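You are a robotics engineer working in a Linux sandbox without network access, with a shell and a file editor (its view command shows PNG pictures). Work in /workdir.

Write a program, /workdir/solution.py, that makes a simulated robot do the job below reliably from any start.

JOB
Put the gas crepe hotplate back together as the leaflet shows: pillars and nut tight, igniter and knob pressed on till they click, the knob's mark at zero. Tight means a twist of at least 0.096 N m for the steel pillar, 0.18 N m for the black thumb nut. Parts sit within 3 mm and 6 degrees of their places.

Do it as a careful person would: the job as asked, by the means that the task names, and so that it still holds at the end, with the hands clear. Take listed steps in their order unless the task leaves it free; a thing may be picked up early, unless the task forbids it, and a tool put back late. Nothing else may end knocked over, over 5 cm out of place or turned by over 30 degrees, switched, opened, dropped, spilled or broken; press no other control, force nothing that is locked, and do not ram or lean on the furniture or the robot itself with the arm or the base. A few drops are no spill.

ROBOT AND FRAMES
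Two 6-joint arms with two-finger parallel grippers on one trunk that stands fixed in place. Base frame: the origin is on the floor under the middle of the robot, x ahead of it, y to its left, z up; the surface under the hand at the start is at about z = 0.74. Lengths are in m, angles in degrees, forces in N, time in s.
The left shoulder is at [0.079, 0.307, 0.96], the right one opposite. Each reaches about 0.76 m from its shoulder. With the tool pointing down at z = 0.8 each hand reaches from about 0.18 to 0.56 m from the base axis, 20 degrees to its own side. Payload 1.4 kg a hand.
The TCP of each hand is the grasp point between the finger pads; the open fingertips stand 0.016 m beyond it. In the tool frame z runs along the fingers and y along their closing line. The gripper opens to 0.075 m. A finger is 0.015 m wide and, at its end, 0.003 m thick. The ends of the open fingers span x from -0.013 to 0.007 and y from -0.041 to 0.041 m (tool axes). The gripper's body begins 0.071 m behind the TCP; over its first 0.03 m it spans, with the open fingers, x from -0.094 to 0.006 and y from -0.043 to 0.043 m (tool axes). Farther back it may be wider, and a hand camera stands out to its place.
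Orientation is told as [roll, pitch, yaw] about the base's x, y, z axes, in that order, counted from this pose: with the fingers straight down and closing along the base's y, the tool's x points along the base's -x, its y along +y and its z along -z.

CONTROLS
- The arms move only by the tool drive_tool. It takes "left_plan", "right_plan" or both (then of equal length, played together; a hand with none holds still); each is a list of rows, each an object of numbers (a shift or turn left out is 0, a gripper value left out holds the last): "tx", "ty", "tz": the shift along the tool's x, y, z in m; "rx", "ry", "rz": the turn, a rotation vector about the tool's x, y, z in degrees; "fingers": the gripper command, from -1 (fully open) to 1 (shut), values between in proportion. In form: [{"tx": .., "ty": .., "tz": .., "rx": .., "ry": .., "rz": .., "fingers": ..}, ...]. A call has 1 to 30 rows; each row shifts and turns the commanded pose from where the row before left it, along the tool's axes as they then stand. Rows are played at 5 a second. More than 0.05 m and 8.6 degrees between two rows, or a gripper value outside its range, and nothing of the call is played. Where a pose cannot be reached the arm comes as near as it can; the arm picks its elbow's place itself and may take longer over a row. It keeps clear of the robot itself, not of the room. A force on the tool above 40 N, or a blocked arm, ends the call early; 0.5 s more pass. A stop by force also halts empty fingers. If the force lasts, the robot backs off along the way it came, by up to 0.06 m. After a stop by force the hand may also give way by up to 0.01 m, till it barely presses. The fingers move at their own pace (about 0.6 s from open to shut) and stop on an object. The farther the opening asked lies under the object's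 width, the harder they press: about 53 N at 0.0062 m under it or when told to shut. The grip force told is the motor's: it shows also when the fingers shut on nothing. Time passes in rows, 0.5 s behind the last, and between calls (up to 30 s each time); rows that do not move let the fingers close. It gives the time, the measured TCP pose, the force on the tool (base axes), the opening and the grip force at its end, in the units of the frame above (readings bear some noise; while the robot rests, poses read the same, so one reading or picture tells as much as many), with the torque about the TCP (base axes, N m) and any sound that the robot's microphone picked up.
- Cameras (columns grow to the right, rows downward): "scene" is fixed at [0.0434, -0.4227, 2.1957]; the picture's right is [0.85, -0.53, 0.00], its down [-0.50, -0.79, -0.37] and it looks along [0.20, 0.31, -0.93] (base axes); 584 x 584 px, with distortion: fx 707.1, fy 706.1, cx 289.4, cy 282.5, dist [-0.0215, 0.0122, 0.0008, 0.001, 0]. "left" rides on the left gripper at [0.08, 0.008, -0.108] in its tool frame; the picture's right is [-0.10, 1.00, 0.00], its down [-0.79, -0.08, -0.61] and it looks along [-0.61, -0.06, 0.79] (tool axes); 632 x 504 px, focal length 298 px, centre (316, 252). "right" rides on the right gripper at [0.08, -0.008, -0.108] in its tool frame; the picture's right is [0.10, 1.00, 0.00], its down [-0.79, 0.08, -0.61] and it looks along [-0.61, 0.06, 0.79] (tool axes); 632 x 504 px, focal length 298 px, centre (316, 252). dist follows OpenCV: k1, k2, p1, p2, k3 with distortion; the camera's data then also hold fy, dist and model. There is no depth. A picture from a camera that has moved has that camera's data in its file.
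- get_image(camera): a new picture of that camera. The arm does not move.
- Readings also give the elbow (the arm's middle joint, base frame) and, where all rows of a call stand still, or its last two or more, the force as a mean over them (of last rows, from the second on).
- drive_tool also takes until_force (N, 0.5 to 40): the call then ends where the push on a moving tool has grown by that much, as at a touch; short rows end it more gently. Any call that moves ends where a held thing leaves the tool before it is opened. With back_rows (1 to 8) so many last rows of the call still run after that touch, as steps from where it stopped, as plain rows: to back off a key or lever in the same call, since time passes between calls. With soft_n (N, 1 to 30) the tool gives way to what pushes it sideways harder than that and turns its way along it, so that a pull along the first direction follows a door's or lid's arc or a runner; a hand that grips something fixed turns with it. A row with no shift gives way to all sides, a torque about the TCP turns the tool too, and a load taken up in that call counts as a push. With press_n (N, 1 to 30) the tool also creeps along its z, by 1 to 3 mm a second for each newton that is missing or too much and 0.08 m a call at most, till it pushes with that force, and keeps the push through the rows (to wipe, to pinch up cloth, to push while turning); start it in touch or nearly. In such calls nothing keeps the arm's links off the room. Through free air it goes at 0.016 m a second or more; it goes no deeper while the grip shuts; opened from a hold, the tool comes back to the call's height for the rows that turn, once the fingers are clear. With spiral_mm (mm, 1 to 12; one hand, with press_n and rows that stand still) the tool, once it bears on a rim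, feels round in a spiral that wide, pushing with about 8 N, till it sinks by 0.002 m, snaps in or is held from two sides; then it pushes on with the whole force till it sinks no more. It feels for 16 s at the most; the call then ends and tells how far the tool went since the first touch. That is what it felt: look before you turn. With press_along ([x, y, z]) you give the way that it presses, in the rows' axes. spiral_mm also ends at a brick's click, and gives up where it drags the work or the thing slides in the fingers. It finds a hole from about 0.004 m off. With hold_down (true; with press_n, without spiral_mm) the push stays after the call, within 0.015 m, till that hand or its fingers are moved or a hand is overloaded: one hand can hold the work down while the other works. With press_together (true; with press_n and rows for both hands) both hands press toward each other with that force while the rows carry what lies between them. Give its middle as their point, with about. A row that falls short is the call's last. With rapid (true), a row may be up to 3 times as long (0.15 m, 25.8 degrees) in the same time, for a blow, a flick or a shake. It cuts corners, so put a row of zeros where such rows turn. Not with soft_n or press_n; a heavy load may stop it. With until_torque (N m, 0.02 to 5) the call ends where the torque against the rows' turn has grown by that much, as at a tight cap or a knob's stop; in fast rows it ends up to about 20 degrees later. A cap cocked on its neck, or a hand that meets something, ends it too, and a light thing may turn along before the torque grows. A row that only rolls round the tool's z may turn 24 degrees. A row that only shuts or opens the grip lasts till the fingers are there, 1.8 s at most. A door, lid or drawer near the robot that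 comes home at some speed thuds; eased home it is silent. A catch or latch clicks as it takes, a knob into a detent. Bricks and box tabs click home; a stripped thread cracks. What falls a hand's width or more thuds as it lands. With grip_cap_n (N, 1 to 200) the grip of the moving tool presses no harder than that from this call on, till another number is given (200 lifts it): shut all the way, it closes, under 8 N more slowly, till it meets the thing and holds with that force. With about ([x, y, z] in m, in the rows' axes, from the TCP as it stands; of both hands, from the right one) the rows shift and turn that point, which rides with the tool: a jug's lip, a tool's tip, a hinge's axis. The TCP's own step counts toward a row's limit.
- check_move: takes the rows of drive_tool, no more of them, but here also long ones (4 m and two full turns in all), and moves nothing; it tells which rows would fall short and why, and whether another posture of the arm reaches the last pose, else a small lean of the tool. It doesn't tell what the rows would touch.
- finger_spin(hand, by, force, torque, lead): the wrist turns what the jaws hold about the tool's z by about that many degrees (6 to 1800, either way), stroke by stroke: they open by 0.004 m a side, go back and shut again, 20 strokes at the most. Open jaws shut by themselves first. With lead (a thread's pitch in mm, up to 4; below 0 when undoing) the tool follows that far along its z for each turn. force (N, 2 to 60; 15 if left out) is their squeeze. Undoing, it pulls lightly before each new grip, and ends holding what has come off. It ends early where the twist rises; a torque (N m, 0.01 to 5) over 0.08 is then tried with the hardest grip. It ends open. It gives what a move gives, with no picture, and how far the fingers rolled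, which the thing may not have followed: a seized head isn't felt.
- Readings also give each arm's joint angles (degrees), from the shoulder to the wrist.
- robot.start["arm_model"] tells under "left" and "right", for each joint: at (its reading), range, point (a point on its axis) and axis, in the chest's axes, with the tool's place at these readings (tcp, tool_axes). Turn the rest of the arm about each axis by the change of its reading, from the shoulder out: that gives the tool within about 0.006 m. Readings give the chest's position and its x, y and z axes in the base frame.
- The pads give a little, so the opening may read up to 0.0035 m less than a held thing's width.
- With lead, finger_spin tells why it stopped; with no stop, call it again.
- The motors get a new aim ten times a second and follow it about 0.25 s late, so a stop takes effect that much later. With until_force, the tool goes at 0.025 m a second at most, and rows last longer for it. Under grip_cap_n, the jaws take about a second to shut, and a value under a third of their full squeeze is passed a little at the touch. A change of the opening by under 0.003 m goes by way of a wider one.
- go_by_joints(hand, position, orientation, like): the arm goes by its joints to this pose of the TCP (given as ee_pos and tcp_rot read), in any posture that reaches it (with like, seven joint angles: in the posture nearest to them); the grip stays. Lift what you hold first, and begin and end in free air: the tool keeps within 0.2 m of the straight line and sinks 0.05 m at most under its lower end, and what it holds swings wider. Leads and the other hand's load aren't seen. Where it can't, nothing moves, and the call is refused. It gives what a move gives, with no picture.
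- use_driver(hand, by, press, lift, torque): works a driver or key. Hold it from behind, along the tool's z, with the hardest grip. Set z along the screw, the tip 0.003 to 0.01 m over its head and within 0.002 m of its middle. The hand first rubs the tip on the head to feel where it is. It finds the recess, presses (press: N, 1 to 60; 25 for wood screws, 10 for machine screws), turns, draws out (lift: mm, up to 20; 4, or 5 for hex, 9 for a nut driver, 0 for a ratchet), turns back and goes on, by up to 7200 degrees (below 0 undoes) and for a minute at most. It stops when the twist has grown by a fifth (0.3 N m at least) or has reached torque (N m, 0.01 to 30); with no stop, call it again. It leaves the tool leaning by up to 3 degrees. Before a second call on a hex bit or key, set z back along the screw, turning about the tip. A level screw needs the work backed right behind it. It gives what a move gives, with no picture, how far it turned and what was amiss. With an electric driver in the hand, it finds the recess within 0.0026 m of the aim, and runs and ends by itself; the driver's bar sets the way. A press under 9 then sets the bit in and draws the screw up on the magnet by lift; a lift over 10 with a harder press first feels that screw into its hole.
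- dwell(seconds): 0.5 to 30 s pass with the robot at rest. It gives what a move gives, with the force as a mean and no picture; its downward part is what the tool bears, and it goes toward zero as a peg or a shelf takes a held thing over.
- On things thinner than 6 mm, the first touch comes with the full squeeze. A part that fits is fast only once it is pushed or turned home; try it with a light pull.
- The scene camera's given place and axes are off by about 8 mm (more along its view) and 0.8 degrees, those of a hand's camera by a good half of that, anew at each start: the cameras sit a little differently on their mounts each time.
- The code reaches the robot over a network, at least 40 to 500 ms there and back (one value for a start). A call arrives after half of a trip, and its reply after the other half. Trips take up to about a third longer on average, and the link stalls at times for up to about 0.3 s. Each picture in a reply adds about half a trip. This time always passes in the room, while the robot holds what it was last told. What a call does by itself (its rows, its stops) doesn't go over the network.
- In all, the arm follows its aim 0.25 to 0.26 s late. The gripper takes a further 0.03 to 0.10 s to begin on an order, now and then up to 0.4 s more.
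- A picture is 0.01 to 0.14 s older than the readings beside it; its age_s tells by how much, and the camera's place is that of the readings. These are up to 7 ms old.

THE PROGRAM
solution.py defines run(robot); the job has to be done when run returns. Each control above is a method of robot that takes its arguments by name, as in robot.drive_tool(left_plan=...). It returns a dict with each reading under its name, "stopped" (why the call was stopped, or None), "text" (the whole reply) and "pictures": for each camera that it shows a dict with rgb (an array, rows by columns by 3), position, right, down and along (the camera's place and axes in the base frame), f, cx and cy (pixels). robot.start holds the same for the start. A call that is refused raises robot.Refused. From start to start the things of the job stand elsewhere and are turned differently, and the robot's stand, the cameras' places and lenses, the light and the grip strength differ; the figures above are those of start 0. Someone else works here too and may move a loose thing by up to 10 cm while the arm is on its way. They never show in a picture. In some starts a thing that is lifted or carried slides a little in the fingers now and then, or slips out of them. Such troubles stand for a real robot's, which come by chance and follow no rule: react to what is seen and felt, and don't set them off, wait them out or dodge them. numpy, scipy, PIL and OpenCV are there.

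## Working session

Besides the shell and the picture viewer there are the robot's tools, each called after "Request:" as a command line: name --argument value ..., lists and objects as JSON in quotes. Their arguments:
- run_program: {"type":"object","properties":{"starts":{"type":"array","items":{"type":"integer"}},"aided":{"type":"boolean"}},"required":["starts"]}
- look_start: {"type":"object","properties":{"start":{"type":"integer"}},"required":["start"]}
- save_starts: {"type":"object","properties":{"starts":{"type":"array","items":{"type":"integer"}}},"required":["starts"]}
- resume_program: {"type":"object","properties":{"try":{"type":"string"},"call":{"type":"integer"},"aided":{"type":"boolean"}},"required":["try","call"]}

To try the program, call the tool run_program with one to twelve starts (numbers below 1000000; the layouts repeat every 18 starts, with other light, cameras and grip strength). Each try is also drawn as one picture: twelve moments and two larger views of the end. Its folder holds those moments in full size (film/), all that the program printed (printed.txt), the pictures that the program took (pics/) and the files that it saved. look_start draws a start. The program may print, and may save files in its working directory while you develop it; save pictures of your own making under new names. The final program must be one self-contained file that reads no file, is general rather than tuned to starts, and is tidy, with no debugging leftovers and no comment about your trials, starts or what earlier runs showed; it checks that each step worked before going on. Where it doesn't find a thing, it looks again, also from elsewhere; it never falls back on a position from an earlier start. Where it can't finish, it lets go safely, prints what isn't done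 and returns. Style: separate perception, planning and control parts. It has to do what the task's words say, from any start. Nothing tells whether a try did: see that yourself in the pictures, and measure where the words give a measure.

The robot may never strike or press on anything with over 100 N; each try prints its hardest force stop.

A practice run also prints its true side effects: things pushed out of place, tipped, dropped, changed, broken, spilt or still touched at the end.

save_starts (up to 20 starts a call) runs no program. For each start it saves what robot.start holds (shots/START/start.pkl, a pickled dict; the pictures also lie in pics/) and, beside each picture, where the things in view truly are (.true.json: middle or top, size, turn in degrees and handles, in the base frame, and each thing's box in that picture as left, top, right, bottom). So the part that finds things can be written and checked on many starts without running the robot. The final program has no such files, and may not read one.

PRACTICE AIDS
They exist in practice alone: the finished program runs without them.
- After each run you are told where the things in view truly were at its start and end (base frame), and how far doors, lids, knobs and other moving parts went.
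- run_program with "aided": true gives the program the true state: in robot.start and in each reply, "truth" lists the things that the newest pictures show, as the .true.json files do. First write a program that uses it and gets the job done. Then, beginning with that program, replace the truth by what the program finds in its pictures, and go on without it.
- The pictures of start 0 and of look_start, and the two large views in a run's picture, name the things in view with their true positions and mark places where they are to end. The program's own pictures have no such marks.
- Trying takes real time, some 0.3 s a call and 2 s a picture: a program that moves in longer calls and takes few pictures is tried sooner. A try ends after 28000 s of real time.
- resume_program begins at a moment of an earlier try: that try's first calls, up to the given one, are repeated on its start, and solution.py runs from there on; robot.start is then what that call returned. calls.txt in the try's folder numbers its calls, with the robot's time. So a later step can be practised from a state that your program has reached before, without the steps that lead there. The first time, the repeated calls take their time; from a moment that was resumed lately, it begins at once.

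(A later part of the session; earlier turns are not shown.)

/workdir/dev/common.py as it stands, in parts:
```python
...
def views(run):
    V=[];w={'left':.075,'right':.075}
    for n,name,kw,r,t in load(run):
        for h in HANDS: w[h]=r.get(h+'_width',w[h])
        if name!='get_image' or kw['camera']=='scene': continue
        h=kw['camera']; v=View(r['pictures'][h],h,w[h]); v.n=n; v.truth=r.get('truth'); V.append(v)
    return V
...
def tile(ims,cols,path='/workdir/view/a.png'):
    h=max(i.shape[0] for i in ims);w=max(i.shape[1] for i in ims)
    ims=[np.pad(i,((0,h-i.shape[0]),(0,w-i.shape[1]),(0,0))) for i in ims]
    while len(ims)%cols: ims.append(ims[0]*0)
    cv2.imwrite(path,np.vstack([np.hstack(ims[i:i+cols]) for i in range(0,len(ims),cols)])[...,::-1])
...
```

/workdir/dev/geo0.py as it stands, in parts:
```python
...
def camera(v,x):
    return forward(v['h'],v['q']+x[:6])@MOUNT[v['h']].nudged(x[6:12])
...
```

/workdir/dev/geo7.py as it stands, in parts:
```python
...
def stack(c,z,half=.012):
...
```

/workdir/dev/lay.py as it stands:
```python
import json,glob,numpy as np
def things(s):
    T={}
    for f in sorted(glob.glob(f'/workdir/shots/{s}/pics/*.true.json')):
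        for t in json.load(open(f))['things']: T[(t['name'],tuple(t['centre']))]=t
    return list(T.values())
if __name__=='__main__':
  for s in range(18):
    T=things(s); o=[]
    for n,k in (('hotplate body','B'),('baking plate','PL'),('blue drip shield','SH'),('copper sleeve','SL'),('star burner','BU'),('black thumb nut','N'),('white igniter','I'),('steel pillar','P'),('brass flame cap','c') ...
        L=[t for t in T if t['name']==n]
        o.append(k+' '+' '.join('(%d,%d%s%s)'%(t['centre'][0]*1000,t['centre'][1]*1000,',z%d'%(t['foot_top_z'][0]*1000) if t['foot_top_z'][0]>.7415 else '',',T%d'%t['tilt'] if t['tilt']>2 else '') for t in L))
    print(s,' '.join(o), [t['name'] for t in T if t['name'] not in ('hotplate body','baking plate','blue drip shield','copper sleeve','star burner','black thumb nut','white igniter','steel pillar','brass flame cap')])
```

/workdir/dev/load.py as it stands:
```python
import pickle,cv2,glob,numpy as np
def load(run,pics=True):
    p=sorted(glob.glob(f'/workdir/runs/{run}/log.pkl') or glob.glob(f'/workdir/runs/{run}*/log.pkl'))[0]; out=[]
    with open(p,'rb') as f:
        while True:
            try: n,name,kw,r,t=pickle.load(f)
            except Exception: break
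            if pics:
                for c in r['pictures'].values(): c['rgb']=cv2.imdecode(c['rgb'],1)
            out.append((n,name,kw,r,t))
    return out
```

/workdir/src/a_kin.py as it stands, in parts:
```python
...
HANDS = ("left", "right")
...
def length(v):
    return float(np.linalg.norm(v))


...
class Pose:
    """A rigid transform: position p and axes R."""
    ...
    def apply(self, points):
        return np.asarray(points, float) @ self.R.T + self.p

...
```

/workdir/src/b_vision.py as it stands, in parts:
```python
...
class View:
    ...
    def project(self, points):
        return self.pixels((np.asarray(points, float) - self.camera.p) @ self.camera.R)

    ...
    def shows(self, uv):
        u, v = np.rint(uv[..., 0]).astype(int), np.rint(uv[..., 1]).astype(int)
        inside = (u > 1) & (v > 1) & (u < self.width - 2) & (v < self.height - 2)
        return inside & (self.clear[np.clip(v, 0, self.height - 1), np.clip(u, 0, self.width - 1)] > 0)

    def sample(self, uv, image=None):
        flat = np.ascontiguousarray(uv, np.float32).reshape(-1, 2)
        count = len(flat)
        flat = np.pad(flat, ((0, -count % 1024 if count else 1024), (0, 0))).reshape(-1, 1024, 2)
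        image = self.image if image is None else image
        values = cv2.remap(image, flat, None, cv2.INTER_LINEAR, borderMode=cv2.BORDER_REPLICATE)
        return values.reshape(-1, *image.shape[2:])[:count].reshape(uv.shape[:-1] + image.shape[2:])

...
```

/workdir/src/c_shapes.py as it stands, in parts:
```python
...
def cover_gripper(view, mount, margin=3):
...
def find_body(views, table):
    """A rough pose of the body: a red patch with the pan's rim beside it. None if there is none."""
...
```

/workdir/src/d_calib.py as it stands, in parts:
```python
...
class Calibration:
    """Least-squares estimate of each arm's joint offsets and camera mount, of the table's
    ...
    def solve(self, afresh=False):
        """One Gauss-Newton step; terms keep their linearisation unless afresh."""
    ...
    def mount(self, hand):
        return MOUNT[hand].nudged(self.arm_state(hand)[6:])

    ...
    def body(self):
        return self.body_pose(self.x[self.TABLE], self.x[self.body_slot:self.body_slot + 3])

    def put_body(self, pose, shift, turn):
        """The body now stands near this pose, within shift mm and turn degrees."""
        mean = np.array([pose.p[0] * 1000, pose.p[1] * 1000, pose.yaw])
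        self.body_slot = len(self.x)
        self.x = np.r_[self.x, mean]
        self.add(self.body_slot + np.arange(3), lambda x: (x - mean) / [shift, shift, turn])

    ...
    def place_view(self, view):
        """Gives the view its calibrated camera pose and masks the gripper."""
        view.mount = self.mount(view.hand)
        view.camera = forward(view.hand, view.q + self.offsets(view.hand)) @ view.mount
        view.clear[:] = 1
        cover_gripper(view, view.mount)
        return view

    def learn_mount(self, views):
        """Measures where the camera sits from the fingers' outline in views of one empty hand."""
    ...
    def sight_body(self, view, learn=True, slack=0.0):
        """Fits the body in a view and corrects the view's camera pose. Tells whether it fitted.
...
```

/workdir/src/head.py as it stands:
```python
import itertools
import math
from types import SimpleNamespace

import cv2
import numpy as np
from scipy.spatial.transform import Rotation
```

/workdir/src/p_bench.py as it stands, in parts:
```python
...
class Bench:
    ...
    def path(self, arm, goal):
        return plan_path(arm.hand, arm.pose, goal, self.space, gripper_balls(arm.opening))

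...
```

Request:
run_program --starts '[36,38,39,41,43,44,45,48,49,50,51,52]' --aided true

```text
start 36: the program ran to its end; ended at 98 s after 54 calls; force stops 0; side effects: none; picture: runs/015_start36/film.png
truly, at the start (base frame, m): hotplate body middle [0.408, 0.067, 0.787], turned -92.0 degrees; blue drip shield middle [0.512, -0.169, 0.749], turned -88.0 degrees; copper sleeve middle [0.634, -0.005, 0.75], turned 78.0 degrees; star burner middle [0.448, -0.4, 0.751], turned -59.0 degrees; brass flame cap middle [0.327, -0.124, 0.748], turned -176.0 degrees; brass flame cap middle [0.38, -0.264, 0.748], turned -52.0 degrees; brass flame cap middle [0.258, -0.313, 0.748], turned -155.0 degrees; brass flame cap middle [0.378, -0.134, 0.748], turned 66.0 degrees; brass flame cap middle [0.244, -0.243, 0.748], turned -178.0 degrees; brass flame cap middle [0.274, -0.131, 0.748], turned 90.0 degrees; baking plate middle [0.479, 0.351, 0.762], turned -86.0 degrees; steel pillar middle [0.257, 0.546, 0.774], turned -48.0 degrees; steel pillar middle [0.315, 0.428, 0.749], turned 110.0 degrees; steel pillar middle [0.227, 0.395, 0.786], turned 112.0 degrees; white igniter middle [0.242, 0.283, 0.769], turned -87.0 degrees; black thumb nut middle [0.581, -0.318, 0.748], turned -3.0 degrees
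truly, at the end (base frame, m): hotplate body middle [0.408, 0.067, 0.787], turned -92.0 degrees; blue drip shield middle [0.512, -0.169, 0.749], turned -88.0 degrees; copper sleeve middle [0.634, -0.005, 0.75], turned 78.0 degrees; star burner middle [0.448, -0.4, 0.751], turned -59.0 degrees; brass flame cap middle [0.327, -0.124, 0.748], turned -176.0 degrees; brass flame cap middle [0.38, -0.264, 0.748], turned -52.0 degrees; brass flame cap middle [0.258, -0.313, 0.748], turned -155.0 degrees; brass flame cap middle [0.378, -0.134, 0.748], turned 66.0 degrees; brass flame cap middle [0.244, -0.243, 0.748], turned -178.0 degrees; brass flame cap middle [0.274, -0.131, 0.748], turned 90.0 degrees; baking plate middle [0.479, 0.351, 0.762], turned -86.0 degrees; steel pillar middle [0.257, 0.546, 0.774], turned -48.0 degrees; steel pillar middle [0.227, 0.395, 0.786], turned 112.0 degrees; white igniter middle [0.242, 0.283, 0.769], turned -87.0 degrees; black thumb nut middle [0.581, -0.318, 0.748], turned -3.0 degrees; gas knob middle [0.285, 0.247, 0.751], turned 176.0 degrees
left 5 [-0.34445051 -0.02596365  0.51835971 -1.39143391 -1.09655082 -2.67556817
 -3.18592529 -0.73131808  8.18173923 -0.03185802 -0.58105857  0.20292415] [431.31554841  66.25087012 739.52391449] -2.5970349450435606 11
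right 5 [ 0.71055855  0.00409408  0.32114792 -1.37090745  1.87734706  0.8020994
  0.35650684  2.74866018 -3.37145977  0.33102587  0.37596096 -0.23001662] [431.73664171  66.57495677 740.11221418] -2.4663343556168518 38

start 38: the program ran to its end; ended at 109 s after 54 calls; force stops 0; side effects: none; picture: runs/015_start38/film.png
truly, at the start (base frame, m): hotplate body middle [0.642, 0.012, 0.787], turned -89.0 degrees; blue drip shield middle [0.706, -0.22, 0.749], turned -78.0 degrees; copper sleeve middle [0.49, -0.307, 0.75], turned -92.0 degrees; star burner middle [0.548, -0.491, 0.751], turned 41.0 degrees; brass flame cap middle [0.496, -0.186, 0.748], turned 69.0 degrees; brass flame cap middle [0.576, -0.229, 0.748], turned 73.0 degrees; brass flame cap middle [0.429, -0.293, 0.748], turned 174.0 degrees; brass flame cap middle [0.438, -0.039, 0.748], turned 155.0 degrees; brass flame cap middle [0.498, -0.245, 0.748], turned 137.0 degrees; brass flame cap middle [0.556, -0.281, 0.748], turned -26.0 degrees; baking plate middle [0.658, 0.275, 0.762], turned -90.0 degrees; steel pillar middle [0.596, 0.432, 0.774], turned -141.0 degrees; steel pillar middle [0.493, 0.357, 0.774], turned -35.0 degrees; steel pillar middle [0.481, 0.289, 0.786], turned 167.0 degrees; white igniter middle [0.486, 0.245, 0.781], turned 82.0 degrees; black thumb nut middle [0.713, -0.386, 0.748], turned 109.0 degrees
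truly, at the end (base frame, m): hotplate body middle [0.642, 0.012, 0.787], turned -89.0 degrees; blue drip shield middle [0.706, -0.22, 0.749], turned -78.0 degrees; copper sleeve middle [0.49, -0.307, 0.75], turned -92.0 degrees; star burner middle [0.548, -0.491, 0.751], turned 41.0 degrees; brass flame cap middle [0.496, -0.186, 0.748], turned 69.0 degrees; brass flame cap middle [0.576, -0.229, 0.748], turned 73.0 degrees; brass flame cap middle [0.429, -0.293, 0.748], turned 174.0 degrees; brass flame cap middle [0.438, -0.039, 0.748], turned 155.0 degrees; brass flame cap middle [0.498, -0.245, 0.748], turned 137.0 degrees; brass flame cap middle [0.556, -0.281, 0.748], turned -26.0 degrees; baking plate middle [0.658, 0.275, 0.762], turned -90.0 degrees; steel pillar middle [0.596, 0.432, 0.774], turned -141.0 degrees; steel pillar middle [0.493, 0.357, 0.774], turned -35.0 degrees; steel pillar middle [0.481, 0.289, 0.786], turned 167.0 degrees; white igniter middle [0.486, 0.245, 0.781], turned 82.0 degrees; black thumb nut middle [0.713, -0.386, 0.748], turned 109.0 degrees
left 5 [ 0.56706438  0.10419947  0.02954106 -2.59071196  1.53651539 -1.13957711
  2.32228893  2.2869526  -9.39317497 -0.01246125  0.10715258  0.10693255] [674.79359708  12.27121267 738.72521146] 0.7150070277348276 11
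right 5 [-0.78474518  0.43903309  0.04685877  0.94643174  1.53824537 -2.56793852
 -2.84642453 -1.80633278  5.85364487  0.19920703 -0.0800947  -0.14261459] [666.81892112  -3.6020133  739.38816298] -0.6774862103747434 38

start 39: the program ran to its end; ended at 92 s after 54 calls; force stops 0; side effects: none; picture: runs/015_start39/film.png
truly, at the start (base frame, m): hotplate body middle [0.525, 0.025, 0.787], turned -90.0 degrees; blue drip shield middle [0.602, -0.2, 0.749], turned 12.0 degrees; copper sleeve middle [0.751, -0.057, 0.75], turned 139.0 degrees; star burner middle [0.407, -0.415, 0.751], turned -24.0 degrees; brass flame cap middle [0.373, -0.128, 0.748], turned -80.0 degrees; brass flame cap middle [0.428, -0.174, 0.748], turned -16.0 degrees; brass flame cap middle [0.331, -0.079, 0.748], turned 110.0 degrees; brass flame cap middle [0.326, 0.013, 0.748], turned -114.0 degrees; brass flame cap middle [0.37, -0.272, 0.748], turned 145.0 degrees; brass flame cap middle [0.533, -0.368, 0.748], turned -129.0 degrees; baking plate middle [0.58, 0.352, 0.762], turned -95.0 degrees; steel pillar middle [0.361, 0.482, 0.774], turned 173.0 degrees; steel pillar middle [0.416, 0.388, 0.774], turned -92.0 degrees; steel pillar middle [0.31, 0.365, 0.774], turned -78.0 degrees; white igniter middle [0.314, 0.269, 0.748], turned -86.0 degrees; black thumb nut middle [0.74, -0.237, 0.748], turned 23.0 degrees
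truly, at the end (base frame, m): hotplate body middle [0.525, 0.025, 0.787], turned -90.0 degrees; blue drip shield middle [0.602, -0.2, 0.749], turned 12.0 degrees; copper sleeve middle [0.751, -0.057, 0.75], turned 139.0 degrees; star burner middle [0.407, -0.415, 0.751], turned -24.0 degrees; brass flame cap middle [0.373, -0.128, 0.748], turned -80.0 degrees; brass flame cap middle [0.428, -0.174, 0.748], turned -16.0 degrees; brass flame cap middle [0.331, -0.079, 0.748], turned 110.0 degrees; brass flame cap middle [0.326, 0.013, 0.748], turned -114.0 degrees; brass flame cap middle [0.37, -0.272, 0.748], turned 145.0 degrees; brass flame cap middle [0.533, -0.368, 0.748], turned -129.0 degrees; baking plate middle [0.58, 0.352, 0.762], turned -95.0 degrees; steel pillar middle [0.361, 0.482, 0.774], turned 173.0 degrees; steel pillar middle [0.416, 0.388, 0.774], turned -92.0 degrees; steel pillar middle [0.31, 0.365, 0.774], turned -78.0 degrees; white igniter middle [0.314, 0.269, 0.748], turned -86.0 degrees; black thumb nut middle [0.74, -0.237, 0.748], turned 23.0 degrees
left 5 [-0.08109682 -0.03430479  0.20898372 -1.09183393 -0.6077117   1.56605034
 -7.85567799 -2.99286    10.16276322 -0.19665167  0.12541719  0.01034591] [548.76634146  21.56013728 741.16219084] -0.2905084676895058 11
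right 5 [-1.29783565 -0.10754051  0.3583209   0.20604403 -1.45802948  3.24776426
 -1.92088051  2.33974002 -1.67803546  0.26057377  0.67491101  0.017393  ] [548.62818804  21.32332952 741.14530145] -0.751787534187315 38

start 41: the program ran to its end; ended at 100 s after 54 calls; force stops 0; side effects: none; picture: runs/015_start41/film.png
truly, at the start (base frame, m): hotplate body middle [0.385, 0.135, 0.787], turned -91.0 degrees; blue drip shield middle [0.472, -0.145, 0.749], turned -91.0 degrees; copper sleeve middle [0.258, -0.132, 0.75], turned -68.0 degrees; star burner middle [0.3, -0.245, 0.751], turned -78.0 degrees; brass flame cap middle [0.175, 0.287, 0.748], turned 87.0 degrees; brass flame cap middle [0.317, -0.053, 0.748], turned -103.0 degrees; brass flame cap middle [0.231, -0.071, 0.748], turned 90.0 degrees; brass flame cap middle [0.587, -0.026, 0.748], turned 171.0 degrees; brass flame cap middle [0.189, -0.244, 0.748], turned -23.0 degrees; brass flame cap middle [0.627, -0.281, 0.748], turned -103.0 degrees; baking plate middle [0.415, 0.465, 0.762], turned -92.0 degrees; steel pillar middle [0.181, 0.476, 0.774], turned 82.0 degrees; steel pillar middle [0.264, 0.452, 0.774], turned -4.0 degrees; white igniter middle [0.19, 0.339, 0.769], turned -179.0 degrees; black thumb nut middle [0.451, -0.293, 0.748], turned -99.0 degrees; gas knob middle [0.266, 0.299, 0.751], turned 176.0 degrees
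truly, at the end (base frame, m): hotplate body middle [0.385, 0.135, 0.787], turned -91.0 degrees; blue drip shield middle [0.472, -0.145, 0.749], turned -91.0 degrees; star burner middle [0.3, -0.245, 0.751], turned -78.0 degrees; brass flame cap middle [0.175, 0.287, 0.748], turned 87.0 degrees; brass flame cap middle [0.317, -0.053, 0.748], turned -103.0 degrees; brass flame cap middle [0.231, -0.071, 0.748], turned 90.0 degrees; brass flame cap middle [0.587, -0.026, 0.748], turned 171.0 degrees; brass flame cap middle [0.189, -0.244, 0.748], turned -23.0 degrees; brass flame cap middle [0.627, -0.281, 0.748], turned -103.0 degrees; baking plate middle [0.415, 0.465, 0.762], turned -92.0 degrees; steel pillar middle [0.163, 0.553, 0.774], turned 150.0 degrees; steel pillar middle [0.181, 0.476, 0.774], turned 82.0 degrees; steel pillar middle [0.264, 0.452, 0.774], turned -4.0 degrees; white igniter middle [0.19, 0.339, 0.769], turned -179.0 degrees; black thumb nut middle [0.451, -0.293, 0.748], turned -99.0 degrees; gas knob middle [0.266, 0.299, 0.751], turned 176.0 degrees
left 5 [-0.13737107  0.13914996  1.01901615  0.21262185 -1.8901933   4.19694575
  4.51796538  3.48621709 -1.8370205  -0.26999976  0.15761422  0.10599034] [398.14209312 127.68847871 738.3775552 ] -1.4005033127159547 11
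right 5 [-0.74590183  0.47217725  0.34426403  2.12292911 -0.22308364  0.16361231
 -1.39176164 -4.50070336  0.86425298  0.10671009 -0.02003343  0.23596707] [400.912819   133.35890324 739.67697559] -0.9898950012133128 38

start 43: the program ran to its end; ended at 115 s after 54 calls; force stops 0; side effects: none; picture: runs/015_start43/film.png
truly, at the start (base frame, m): hotplate body middle [0.425, 0.075, 0.787], turned -90.0 degrees; blue drip shield middle [0.419, -0.191, 0.749], turned -89.0 degrees; copper sleeve middle [0.448, -0.358, 0.75], turned -39.0 degrees; star burner middle [0.317, -0.373, 0.751], turned 15.0 degrees; brass flame cap middle [0.271, -0.093, 0.748], turned -56.0 degrees; brass flame cap middle [0.225, 0.042, 0.748], turned -20.0 degrees; brass flame cap middle [0.305, -0.216, 0.748], turned 144.0 degrees; brass flame cap middle [0.643, -0.268, 0.748], turned 160.0 degrees; brass flame cap middle [0.556, -0.103, 0.748], turned -58.0 degrees; brass flame cap middle [0.616, 0.1, 0.748], turned -173.0 degrees; baking plate middle [0.479, 0.351, 0.762], turned -83.0 degrees; steel pillar middle [0.401, 0.528, 0.774], turned 42.0 degrees; steel pillar middle [0.292, 0.488, 0.774], turned -78.0 degrees; steel pillar middle [0.264, 0.346, 0.786], turned 102.0 degrees; white igniter middle [0.226, 0.294, 0.748], turned 102.0 degrees; black thumb nut middle [0.678, -0.14, 0.748], turned -60.0 degrees
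truly, at the end (base frame, m): hotplate body middle [0.425, 0.075, 0.787], turned -90.0 degrees; blue drip shield middle [0.419, -0.191, 0.749], turned -89.0 degrees; copper sleeve middle [0.448, -0.358, 0.75], turned -39.0 degrees; star burner middle [0.317, -0.373, 0.751], turned 15.0 degrees; brass flame cap middle [0.271, -0.093, 0.748], turned -56.0 degrees; brass flame cap middle [0.225, 0.042, 0.748], turned -20.0 degrees; brass flame cap middle [0.305, -0.216, 0.748], turned 144.0 degrees; brass flame cap middle [0.643, -0.268, 0.748], turned 160.0 degrees; brass flame cap middle [0.556, -0.103, 0.748], turned -58.0 degrees; brass flame cap middle [0.616, 0.1, 0.748], turned -173.0 degrees; baking plate middle [0.479, 0.351, 0.762], turned -83.0 degrees; steel pillar middle [0.401, 0.528, 0.774], turned 42.0 degrees; steel pillar middle [0.292, 0.488, 0.774], turned -78.0 degrees; steel pillar middle [0.264, 0.346, 0.786], turned 102.0 degrees; white igniter middle [0.226, 0.294, 0.748], turned 102.0 degrees; black thumb nut middle [0.678, -0.14, 0.748], turned -60.0 degrees
left 5 [ 0.06970722  0.05150167  0.04554209 -2.22327137  1.06590591  2.02640626
 -0.97139266 -3.4462595  -2.63219298  0.08139519 -0.07827982 -0.04551709] [456.54881571  75.34412689 739.56850796] -0.15034442760952516 11
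right 5 [-0.83697801  0.20300166  0.6557924   0.15579475  1.73196076  0.66024392
  0.44863762  0.60440892 -2.52091687  0.0185259   0.1302216  -0.08824954] [451.78312058  67.01774403 740.11168219] -1.3346056403242417 38

start 44: the program ran to its end; ended at 83 s after 54 calls; force stops 0; side effects: none; picture: runs/015_start44/film.png
truly, at the start (base frame, m): hotplate body middle [0.57, 0.017, 0.787], turned -90.0 degrees; blue drip shield middle [0.755, -0.221, 0.749], turned 93.0 degrees; copper sleeve middle [0.605, -0.274, 0.75], turned 89.0 degrees; star burner middle [0.489, -0.384, 0.751], turned 66.0 degrees; brass flame cap middle [0.392, -0.148, 0.748], turned 163.0 degrees; brass flame cap middle [0.44, -0.259, 0.748], turned 47.0 degrees; brass flame cap middle [0.615, -0.192, 0.748], turned 168.0 degrees; brass flame cap middle [0.677, -0.432, 0.748], turned 78.0 degrees; brass flame cap middle [0.511, -0.245, 0.748], turned 27.0 degrees; brass flame cap middle [0.412, -0.203, 0.748], turned -8.0 degrees; baking plate middle [0.609, 0.314, 0.762], turned -93.0 degrees; steel pillar middle [0.416, 0.481, 0.749], turned 167.0 degrees; steel pillar middle [0.407, 0.371, 0.786], turned -95.0 degrees; steel pillar middle [0.465, 0.324, 0.755], turned -69.0 degrees; white igniter middle [0.405, 0.254, 0.781], turned -133.0 degrees; black thumb nut middle [0.465, -0.15, 0.748], turned -157.0 degrees
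truly, at the end (base frame, m): hotplate body middle [0.57, 0.017, 0.787], turned -90.0 degrees; blue drip shield middle [0.755, -0.221, 0.749], turned 93.0 degrees; copper sleeve middle [0.605, -0.274, 0.75], turned 89.0 degrees; star burner middle [0.489, -0.384, 0.751], turned 66.0 degrees; brass flame cap middle [0.392, -0.148, 0.748], turned 163.0 degrees; brass flame cap middle [0.44, -0.259, 0.748], turned 47.0 degrees; brass flame cap middle [0.677, -0.432, 0.748], turned 78.0 degrees; brass flame cap middle [0.511, -0.245, 0.748], turned 27.0 degrees; brass flame cap middle [0.412, -0.203, 0.748], turned -8.0 degrees; baking plate middle [0.609, 0.314, 0.762], turned -93.0 degrees; steel pillar middle [0.416, 0.481, 0.749], turned 167.0 degrees; steel pillar middle [0.407, 0.371, 0.786], turned -95.0 degrees; steel pillar middle [0.465, 0.324, 0.755], turned -69.0 degrees; white igniter middle [0.405, 0.254, 0.781], turned -133.0 degrees; black thumb nut middle [0.465, -0.15, 0.748], turned -157.0 degrees; gas knob middle [0.427, 0.199, 0.751], turned 12.0 degrees
left 5 [ 0.66239452  0.17600869 -0.04566498  1.4349174   4.12377484  0.89163293
 -1.87280212 -2.40391279 -1.38268031 -0.12606923 -0.20366287 -0.09379328] [588.23447303  22.80158404 740.97517542] 0.19011327306361633 11
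right 5 [ 0.58955138 -0.03568035  0.41606427 -0.17330708  0.05874352 -1.88651204
 -2.19234026  2.47751437 -6.11101843 -0.11410384  0.43585446 -0.124622  ] [587.70843052  21.6987435  740.13093954] 0.2658045963223472 38

start 45: the program ran to its end; ended at 91 s after 54 calls; force stops 0; side effects: none; picture: runs/015_start45/film.png
truly, at the start (base frame, m): hotplate body middle [0.475, -0.025, 0.787], turned -90.0 degrees; blue drip shield middle [0.642, -0.287, 0.749], turned 4.0 degrees; copper sleeve middle [0.563, -0.424, 0.75], turned 151.0 degrees; star burner middle [0.402, -0.435, 0.751], turned -173.0 degrees; brass flame cap middle [0.287, -0.208, 0.748], turned -138.0 degrees; brass flame cap middle [0.467, -0.289, 0.748], turned 159.0 degrees; brass flame cap middle [0.365, -0.272, 0.748], turned -22.0 degrees; brass flame cap middle [0.519, -0.234, 0.748], turned -150.0 degrees; brass flame cap middle [0.268, -0.069, 0.748], turned -59.0 degrees; brass flame cap middle [0.437, -0.215, 0.748], turned -78.0 degrees; baking plate middle [0.538, 0.24, 0.762], turned -87.0 degrees; steel pillar middle [0.371, 0.366, 0.774], turned 105.0 degrees; steel pillar middle [0.413, 0.278, 0.757], turned -87.0 degrees; steel pillar middle [0.337, 0.244, 0.786], turned 26.0 degrees; white igniter middle [0.279, 0.264, 0.769], turned -6.0 degrees; black thumb nut middle [0.648, -0.542, 0.748], turned -19.0 degrees
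truly, at the end (base frame, m): hotplate body middle [0.475, -0.025, 0.787], turned -90.0 degrees; blue drip shield middle [0.642, -0.287, 0.749], turned 4.0 degrees; copper sleeve middle [0.563, -0.424, 0.75], turned 151.0 degrees; star burner middle [0.402, -0.435, 0.751], turned -173.0 degrees; brass flame cap middle [0.287, -0.208, 0.748], turned -138.0 degrees; brass flame cap middle [0.467, -0.289, 0.748], turned 159.0 degrees; brass flame cap middle [0.365, -0.272, 0.748], turned -22.0 degrees; brass flame cap middle [0.519, -0.234, 0.748], turned -150.0 degrees; brass flame cap middle [0.268, -0.069, 0.748], turned -59.0 degrees; brass flame cap middle [0.437, -0.215, 0.748], turned -78.0 degrees; baking plate middle [0.538, 0.24, 0.762], turned -87.0 degrees; steel pillar middle [0.371, 0.366, 0.774], turned 105.0 degrees; steel pillar middle [0.413, 0.278, 0.757], turned -87.0 degrees; steel pillar middle [0.337, 0.244, 0.786], turned 26.0 degrees; white igniter middle [0.279, 0.264, 0.769], turned -6.0 degrees; black thumb nut middle [0.648, -0.542, 0.748], turned -19.0 degrees
left 5 [ 0.07518365 -0.02751293  0.73369188 -1.59106852  1.76586326 -1.37509924
 -2.20732209  3.93022459  2.3681593  -0.28817606  0.1265379   0.12787645] [501.84450944 -20.90912031 739.68351331] 0.17141063962480985 11
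right 5 [-0.78679585  0.12633175  0.5211042   0.64841199 -0.08331813 -3.59763678
 -3.15841725  3.29084924  2.08697559  0.37242547  0.09809504 -0.08236457] [493.63713913 -31.78206031 739.97901741] -1.0474811221679372 38

start 48: the program ran to its end; ended at 82 s after 54 calls; force stops 0; side effects: none; picture: runs/015_start48/film.png
truly, at the start (base frame, m): hotplate body middle [0.441, 0.178, 0.787], turned -91.0 degrees; blue drip shield middle [0.642, -0.205, 0.749], turned -63.0 degrees; copper sleeve middle [0.437, 0.003, 0.75], turned 117.0 degrees; star burner middle [0.303, -0.18, 0.751], turned 0.0 degrees; brass flame cap middle [0.342, -0.01, 0.748], turned -100.0 degrees; brass flame cap middle [0.235, 0.195, 0.748], turned 177.0 degrees; brass flame cap middle [0.242, -0.072, 0.748], turned -24.0 degrees; brass flame cap middle [0.294, 0.018, 0.748], turned -97.0 degrees; brass flame cap middle [0.309, -0.078, 0.748], turned 151.0 degrees; brass flame cap middle [0.714, 0.065, 0.748], turned 117.0 degrees; baking plate middle [0.436, 0.492, 0.762], turned -90.0 degrees; steel pillar middle [0.329, 0.646, 0.774], turned 112.0 degrees; steel pillar middle [0.211, 0.561, 0.774], turned 106.0 degrees; steel pillar middle [0.27, 0.492, 0.786], turned -88.0 degrees; white igniter middle [0.284, 0.429, 0.781], turned 115.0 degrees; black thumb nut middle [0.48, -0.273, 0.748], turned 174.0 degrees
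truly, at the end (base frame, m): hotplate body middle [0.441, 0.178, 0.787], turned -91.0 degrees; blue drip shield middle [0.642, -0.205, 0.749], turned -63.0 degrees; copper sleeve middle [0.437, 0.003, 0.75], turned 117.0 degrees; star burner middle [0.303, -0.18, 0.751], turned 0.0 degrees; brass flame cap middle [0.342, -0.01, 0.748], turned -100.0 degrees; brass flame cap middle [0.235, 0.195, 0.748], turned 177.0 degrees; brass flame cap middle [0.242, -0.072, 0.748], turned -24.0 degrees; brass flame cap middle [0.294, 0.018, 0.748], turned -97.0 degrees; brass flame cap middle [0.309, -0.078, 0.748], turned 151.0 degrees; brass flame cap middle [0.714, 0.065, 0.748], turned 117.0 degrees; baking plate middle [0.436, 0.492, 0.762], turned -90.0 degrees; steel pillar middle [0.329, 0.646, 0.774], turned 112.0 degrees; steel pillar middle [0.211, 0.561, 0.774], turned 106.0 degrees; steel pillar middle [0.27, 0.492, 0.786], turned -88.0 degrees; white igniter middle [0.284, 0.429, 0.781], turned 115.0 degrees; black thumb nut middle [0.48, -0.273, 0.748], turned 174.0 degrees
left 5 [ 0.00833075 -0.38791407 -0.0315233  -3.11994859 -0.15532416  2.17289405
  2.53507913  3.23190137 -4.12261723 -0.36891668 -0.12674966 -0.24294015] [475.84404249 174.95684869 741.16048989] -0.7346183496447338 11
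right 5 [-2.21437414  0.39971875  0.50312694 -0.88964194 -3.05520895 -0.61715452
  2.89017745  0.79442333 -0.42713387  0.32165862 -0.08679909  0.126799  ] [474.63462443 172.79580077 739.7116195 ] -1.3527114189340637 38

start 49: the program ran to its end; ended at 96 s after 54 calls; force stops 0; side effects: none; picture: runs/015_start49/film.png
truly, at the start (base frame, m): hotplate body middle [0.532, -0.088, 0.787], turned -89.0 degrees; blue drip shield middle [0.61, -0.331, 0.749], turned -86.0 degrees; copper sleeve middle [0.466, -0.254, 0.75], turned 33.0 degrees; star burner middle [0.68, -0.549, 0.751], turned -112.0 degrees; brass flame cap middle [0.327, -0.043, 0.748], turned 86.0 degrees; brass flame cap middle [0.341, -0.309, 0.748], turned -78.0 degrees; brass flame cap middle [0.419, -0.321, 0.748], turned -76.0 degrees; brass flame cap middle [0.417, -0.498, 0.748], turned 127.0 degrees; brass flame cap middle [0.494, -0.351, 0.748], turned -91.0 degrees; brass flame cap middle [0.311, -0.116, 0.748], turned -147.0 degrees; baking plate middle [0.581, 0.198, 0.762], turned -95.0 degrees; steel pillar middle [0.429, 0.381, 0.774], turned -40.0 degrees; steel pillar middle [0.356, 0.247, 0.786], turned -94.0 degrees; steel pillar middle [0.4, 0.205, 0.774], turned -165.0 degrees; white igniter middle [0.41, 0.127, 0.769], turned 167.0 degrees; black thumb nut middle [0.78, -0.16, 0.748], turned -25.0 degrees
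truly, at the end (base frame, m): hotplate body middle [0.532, -0.088, 0.787], turned -89.0 degrees; blue drip shield middle [0.61, -0.331, 0.749], turned -86.0 degrees; copper sleeve middle [0.466, -0.254, 0.75], turned 33.0 degrees; brass flame cap middle [0.327, -0.043, 0.748], turned 86.0 degrees; brass flame cap middle [0.341, -0.309, 0.748], turned -78.0 degrees; brass flame cap middle [0.419, -0.321, 0.748], turned -76.0 degrees; brass flame cap middle [0.417, -0.498, 0.748], turned 127.0 degrees; brass flame cap middle [0.494, -0.351, 0.748], turned -91.0 degrees; brass flame cap middle [0.311, -0.116, 0.748], turned -147.0 degrees; baking plate middle [0.581, 0.198, 0.762], turned -95.0 degrees; steel pillar middle [0.429, 0.381, 0.774], turned -40.0 degrees; steel pillar middle [0.356, 0.247, 0.786], turned -94.0 degrees; steel pillar middle [0.4, 0.205, 0.774], turned -165.0 degrees; white igniter middle [0.41, 0.127, 0.769], turned 167.0 degrees; black thumb nut middle [0.78, -0.16, 0.748], turned -25.0 degrees; gas knob middle [0.362, 0.102, 0.751], turned -95.0 degrees
left 5 [ 0.37958742 -0.02896597  0.71372867  0.70462636  1.02664814  1.71028971
  2.69869203 -0.25649877 -6.76594321 -0.46084102 -0.18161713  0.03576387] [548.48423443 -88.43884239 739.64678747] 1.4889167102373904 11
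right 5 [ 0.2302155   0.97610721 -0.80655074  4.45306026  3.24204262 -0.82260862
  1.87596378  0.66466467 -8.00257007 -0.22890703  0.01753496  0.35233801] [542.55165594 -95.38270899 740.87877397] 0.5684253146259836 38

start 50: the program ran to its end; ended at 102 s after 54 calls; force stops 0; side effects: none; picture: runs/015_start50/film.png
truly, at the start (base frame, m): hotplate body middle [0.471, 0.081, 0.787], turned -92.0 degrees; blue drip shield middle [0.729, -0.154, 0.749], turned -2.0 degrees; copper sleeve middle [0.624, -0.315, 0.75], turned 87.0 degrees; star burner middle [0.427, -0.391, 0.751], turned -100.0 degrees; brass flame cap middle [0.309, -0.143, 0.748], turned 49.0 degrees; brass flame cap middle [0.543, -0.099, 0.748], turned -96.0 degrees; brass flame cap middle [0.382, -0.146, 0.748], turned -17.0 degrees; brass flame cap middle [0.694, 0.017, 0.748], turned 16.0 degrees; brass flame cap middle [0.459, -0.075, 0.748], turned 61.0 degrees; brass flame cap middle [0.354, -0.229, 0.748], turned -23.0 degrees; baking plate middle [0.536, 0.35, 0.762], turned -88.0 degrees; steel pillar middle [0.361, 0.564, 0.774], turned 6.0 degrees; steel pillar middle [0.265, 0.54, 0.774], turned -2.0 degrees; steel pillar middle [0.286, 0.392, 0.749], turned -87.0 degrees; white igniter middle [0.363, 0.346, 0.781], turned 174.0 degrees; black thumb nut middle [0.518, -0.206, 0.748], turned 53.0 degrees
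truly, at the end (base frame, m): hotplate body middle [0.471, 0.081, 0.787], turned -92.0 degrees; blue drip shield middle [0.729, -0.154, 0.749], turned -2.0 degrees; copper sleeve middle [0.624, -0.315, 0.75], turned 87.0 degrees; star burner middle [0.427, -0.391, 0.751], turned -100.0 degrees; brass flame cap middle [0.309, -0.143, 0.748], turned 49.0 degrees; brass flame cap middle [0.543, -0.099, 0.748], turned -96.0 degrees; brass flame cap middle [0.382, -0.146, 0.748], turned -17.0 degrees; brass flame cap middle [0.694, 0.017, 0.748], turned 16.0 degrees; brass flame cap middle [0.459, -0.075, 0.748], turned 61.0 degrees; brass flame cap middle [0.354, -0.229, 0.748], turned -23.0 degrees; baking plate middle [0.536, 0.35, 0.762], turned -88.0 degrees; steel pillar middle [0.361, 0.564, 0.774], turned 6.0 degrees; steel pillar middle [0.265, 0.54, 0.774], turned -2.0 degrees; steel pillar middle [0.286, 0.392, 0.749], turned -87.0 degrees; white igniter middle [0.363, 0.346, 0.781], turned 174.0 degrees; black thumb nut middle [0.518, -0.206, 0.748], turned 53.0 degrees
left 5 [-0.64668113 -0.1062932   0.51841862  2.46171053 -2.2326112  -1.02821016
 -1.58296087 -4.5781851   1.19218619 -0.30796853  0.61786583 -0.15588975] [479.17266677  78.39827344 741.69185566] -2.031336672931502 11
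right 5 [ 1.18399024e+00  3.94686690e-02  5.80915479e-01  4.64806842e-01
  1.28108332e+00 -3.64877360e+00 -4.05509739e+00  3.76699649e+00
  5.49183401e+00  1.62700386e-01 -4.88715149e-03 -7.20775031e-02] [482.19195453  83.95399334 741.13093471] -1.2416412594025132 38

start 51: the program ran to its end; ended at 84 s after 54 calls; force stops 0; side effects: none; picture: runs/015_start51/film.png
truly, at the start (base frame, m): hotplate body middle [0.536, 0.02, 0.787], turned -87.0 degrees; blue drip shield middle [0.589, -0.219, 0.749], turned -89.0 degrees; copper sleeve middle [0.79, -0.133, 0.75], turned -99.0 degrees; star burner middle [0.514, -0.426, 0.751], turned -138.0 degrees; brass flame cap middle [0.363, -0.154, 0.748], turned 37.0 degrees; brass flame cap middle [0.391, -0.289, 0.748], turned 28.0 degrees; brass flame cap middle [0.415, -0.164, 0.748], turned -53.0 degrees; brass flame cap middle [0.334, -0.042, 0.748], turned -34.0 degrees; brass flame cap middle [0.347, -0.217, 0.748], turned 100.0 degrees; brass flame cap middle [0.349, -0.361, 0.748], turned -115.0 degrees; baking plate middle [0.564, 0.344, 0.762], turned -93.0 degrees; steel pillar middle [0.35, 0.525, 0.774], turned -46.0 degrees; steel pillar middle [0.408, 0.412, 0.786], turned -84.0 degrees; steel pillar middle [0.326, 0.321, 0.774], turned -40.0 degrees; white igniter middle [0.323, 0.286, 0.748], turned -92.0 degrees; black thumb nut middle [0.766, -0.206, 0.748], turned -150.0 degrees
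truly, at the end (base frame, m): hotplate body middle [0.536, 0.02, 0.787], turned -87.0 degrees; blue drip shield middle [0.589, -0.219, 0.749], turned -89.0 degrees; copper sleeve middle [0.79, -0.133, 0.75], turned -99.0 degrees; star burner middle [0.514, -0.426, 0.751], turned -138.0 degrees; brass flame cap middle [0.363, -0.154, 0.748], turned 37.0 degrees; brass flame cap middle [0.391, -0.289, 0.748], turned 28.0 degrees; brass flame cap middle [0.415, -0.164, 0.748], turned -53.0 degrees; brass flame cap middle [0.334, -0.042, 0.748], turned -34.0 degrees; brass flame cap middle [0.347, -0.217, 0.748], turned 100.0 degrees; brass flame cap middle [0.349, -0.361, 0.748], turned -115.0 degrees; baking plate middle [0.564, 0.344, 0.762], turned -93.0 degrees; steel pillar middle [0.35, 0.525, 0.774], turned -46.0 degrees; steel pillar middle [0.408, 0.412, 0.786], turned -84.0 degrees; steel pillar middle [0.326, 0.321, 0.774], turned -40.0 degrees; white igniter middle [0.323, 0.286, 0.748], turned -92.0 degrees; black thumb nut middle [0.766, -0.206, 0.748], turned -150.0 degrees
left 5 [ 0.21456365  0.65473883 -0.93796182 -3.04754846  0.15999843  0.60575166
  0.59502601 -1.96101745 -4.93642651  0.315021    0.17194419 -0.12507448] [574.23051516  16.48166735 739.43999097] 2.75754998443881 11
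right 5 [-2.65433105 -0.02901092  0.46369364  1.39581279  0.09072727  1.18025961
 -0.27888974 -3.20701315 -2.35612912 -0.1453025   0.23816813  0.06546397] [565.01388059   0.85432179 740.72889751] 0.806511764460666 38

start 52: the program ran to its end; ended at 82 s after 54 calls; force stops 0; side effects: none; picture: runs/015_start52/film.png
truly, at the start (base frame, m): hotplate body middle [0.537, 0.175, 0.787], turned -89.0 degrees; blue drip shield middle [0.768, -0.165, 0.749], turned 6.0 degrees; copper sleeve middle [0.792, -0.288, 0.75], turned -105.0 degrees; star burner middle [0.522, -0.324, 0.751], turned -89.0 degrees; brass flame cap middle [0.444, 0.017, 0.748], turned -7.0 degrees; brass flame cap middle [0.362, -0.023, 0.748], turned -43.0 degrees; brass flame cap middle [0.567, -0.124, 0.748], turned 158.0 degrees; brass flame cap middle [0.421, -0.193, 0.748], turned -4.0 degrees; brass flame cap middle [0.55, -0.068, 0.748], turned -15.0 degrees; brass flame cap middle [0.384, -0.115, 0.748], turned 102.0 degrees; baking plate middle [0.579, 0.497, 0.762], turned 82.0 degrees; steel pillar middle [0.414, 0.577, 0.774], turned -25.0 degrees; steel pillar middle [0.362, 0.559, 0.786], turned 30.0 degrees; steel pillar middle [0.415, 0.449, 0.774], turned 168.0 degrees; white igniter middle [0.313, 0.378, 0.769], turned -163.0 degrees; gas knob middle [0.336, 0.282, 0.751], turned -159.0 degrees
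truly, at the end (base frame, m): hotplate body middle [0.537, 0.175, 0.787], turned -89.0 degrees; blue drip shield middle [0.768, -0.165, 0.749], turned 6.0 degrees; copper sleeve middle [0.792, -0.288, 0.75], turned -105.0 degrees; star burner middle [0.522, -0.324, 0.751], turned -89.0 degrees; brass flame cap middle [0.444, 0.017, 0.748], turned -7.0 degrees; brass flame cap middle [0.362, -0.023, 0.748], turned -43.0 degrees; brass flame cap middle [0.567, -0.124, 0.748], turned 158.0 degrees; brass flame cap middle [0.421, -0.193, 0.748], turned -4.0 degrees; brass flame cap middle [0.55, -0.068, 0.748], turned -15.0 degrees; brass flame cap middle [0.384, -0.115, 0.748], turned 102.0 degrees; baking plate middle [0.579, 0.497, 0.762], turned 82.0 degrees; steel pillar middle [0.414, 0.577, 0.774], turned -25.0 degrees; steel pillar middle [0.362, 0.559, 0.786], turned 30.0 degrees; steel pillar middle [0.415, 0.449, 0.774], turned 168.0 degrees; white igniter middle [0.313, 0.378, 0.769], turned -163.0 degrees; gas knob middle [0.336, 0.282, 0.751], turned -159.0 degrees
left 5 [ 0.09276079 -0.19867491  0.62133019 -0.22475332  0.02518476  0.19531635
 -3.61945042  2.12143245 -2.69734745 -0.21752023  0.17986203  0.02753835] [555.8995694  174.52422674 739.22506748] 1.546794516289083 11
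right 5 [ 0.67700614  0.33852792  0.29628864 -0.41826207  1.14238582  0.07763318
  1.19495942  3.81943662 -4.02648695  0.36330784 -0.02004936  0.26351338] [556.84453662 178.32383198 739.03534031] 1.7194237895902231 38
```

```bash
cd /workdir/dev; cat > data.py <<'E'
from common import *
import pickle,os
from lay import things as shot_things
RUNS=[36,38,39,41,43,44,45,48,49,50,51,52]
def survey_data(s,run='015'):
    name=f'{run}_start{s}'; V=views(name); f=f'/workdir/runs/{name}/cams.pkl'
    if not os.path.exists(f):
        C=Calibration(); out={}
        for h in HANDS:
            W=[v for v in V if v.hand==h][:5]; C.learn_mount(W)
            if C.body_slot is None: C.put_body(find_body(W[:2],C.table),15,6)
            for v in W: ok=C.sight_body(C.place_view(v)); C.solve(True); out[v.n]=ok
        print(s,out.values())
        for v in V:
            C.place_view(v)
        pickle.dump(([(v.camera.p,v.camera.R,v.mount.p,v.mount.R) for v in V],C.body.p,C.body.R),open(f,'wb'))
    cams,bp,bR=pickle.load(open(f,'rb'))
    for v,(p,R,mp,mR) in zip(V,cams): v.camera=Pose(p,R); v.mount=Pose(mp,mR); cover_gripper(v,v.mount)
    T={(t['name'],tuple(np.round(t['centre'],2))):t for t in shot_things(s%18)}
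    TT=[]
    for t in list(T.values())+[t for v in V for t in (v.truth or [])]:
        if not any(u['name']==t['name'] and length(np.subtract(u['centre'],t['centre']))<.005 for u in TT): TT.append(t)
    return V,Pose(bp,bR),TT
if __name__=='__main__':
    ims=[]
    for s in RUNS:
        V,b,T=survey_data(s)
        X,Y=np.meshgrid(np.arange(-.33,.4,.002),np.arange(-.65,.62,.002),indexing='ij'); P=b.apply(np.stack([X,Y,0*X],-1))
        st=[]
        for v in V:
            uv=v.project(P); im=v.sample(uv,v.rgb); ok=v.shows(uv)&(length(v.camera.p-b.p)<2)&(np.linalg.norm(P-v.camera.p,axis=-1)<.55); im[~ok]=np.nan; st.append(im)
        st=np.array(st); w=np.array([np.linalg.norm(P-v.camera.p,axis=-1)/(v.camera.p[2]-b.p[2]) for v in V]); w[np.isnan(st[...,0])]=99
        m=np.nan_to_num(np.take_along_axis(st,w.argmin(0)[None,...,None],0)[0]).astype(np.uint8); ims.append(m)
    tile(ims,3)
E
time python3 data.py
```

```text
36 dict_values([True, True, True, True, True, True, True, True, True, True])
38 dict_values([True, True, True, True, True, True, True, True, True, True])
39 dict_values([True, True, True, True, True, True, True, True, True, True])
41 dict_values([True, True, True, True, True, True, True, True, True, True])
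43 dict_values([True, True, True, True, True, True, True, True, True, True])
44 dict_values([True, True, True, True, True, True, True, True, True, True])
45 dict_values([True, True, True, True, True, True, True, True, True, True])
48 dict_values([True, True, True, True, True, True, True, True, True, True])
49 dict_values([True, True, True, True, True, True, False, True, True, True])
50 dict_values([True, True, True, True, True, True, True, True, True, True])
51 dict_values([True, True, True, True, True, True, True, True, True, True])
52 dict_values([True, True, True, True, True, True, True, True, True, True])
real	1m17.941s
user	1m12.599s
sys	0m3.050s
```

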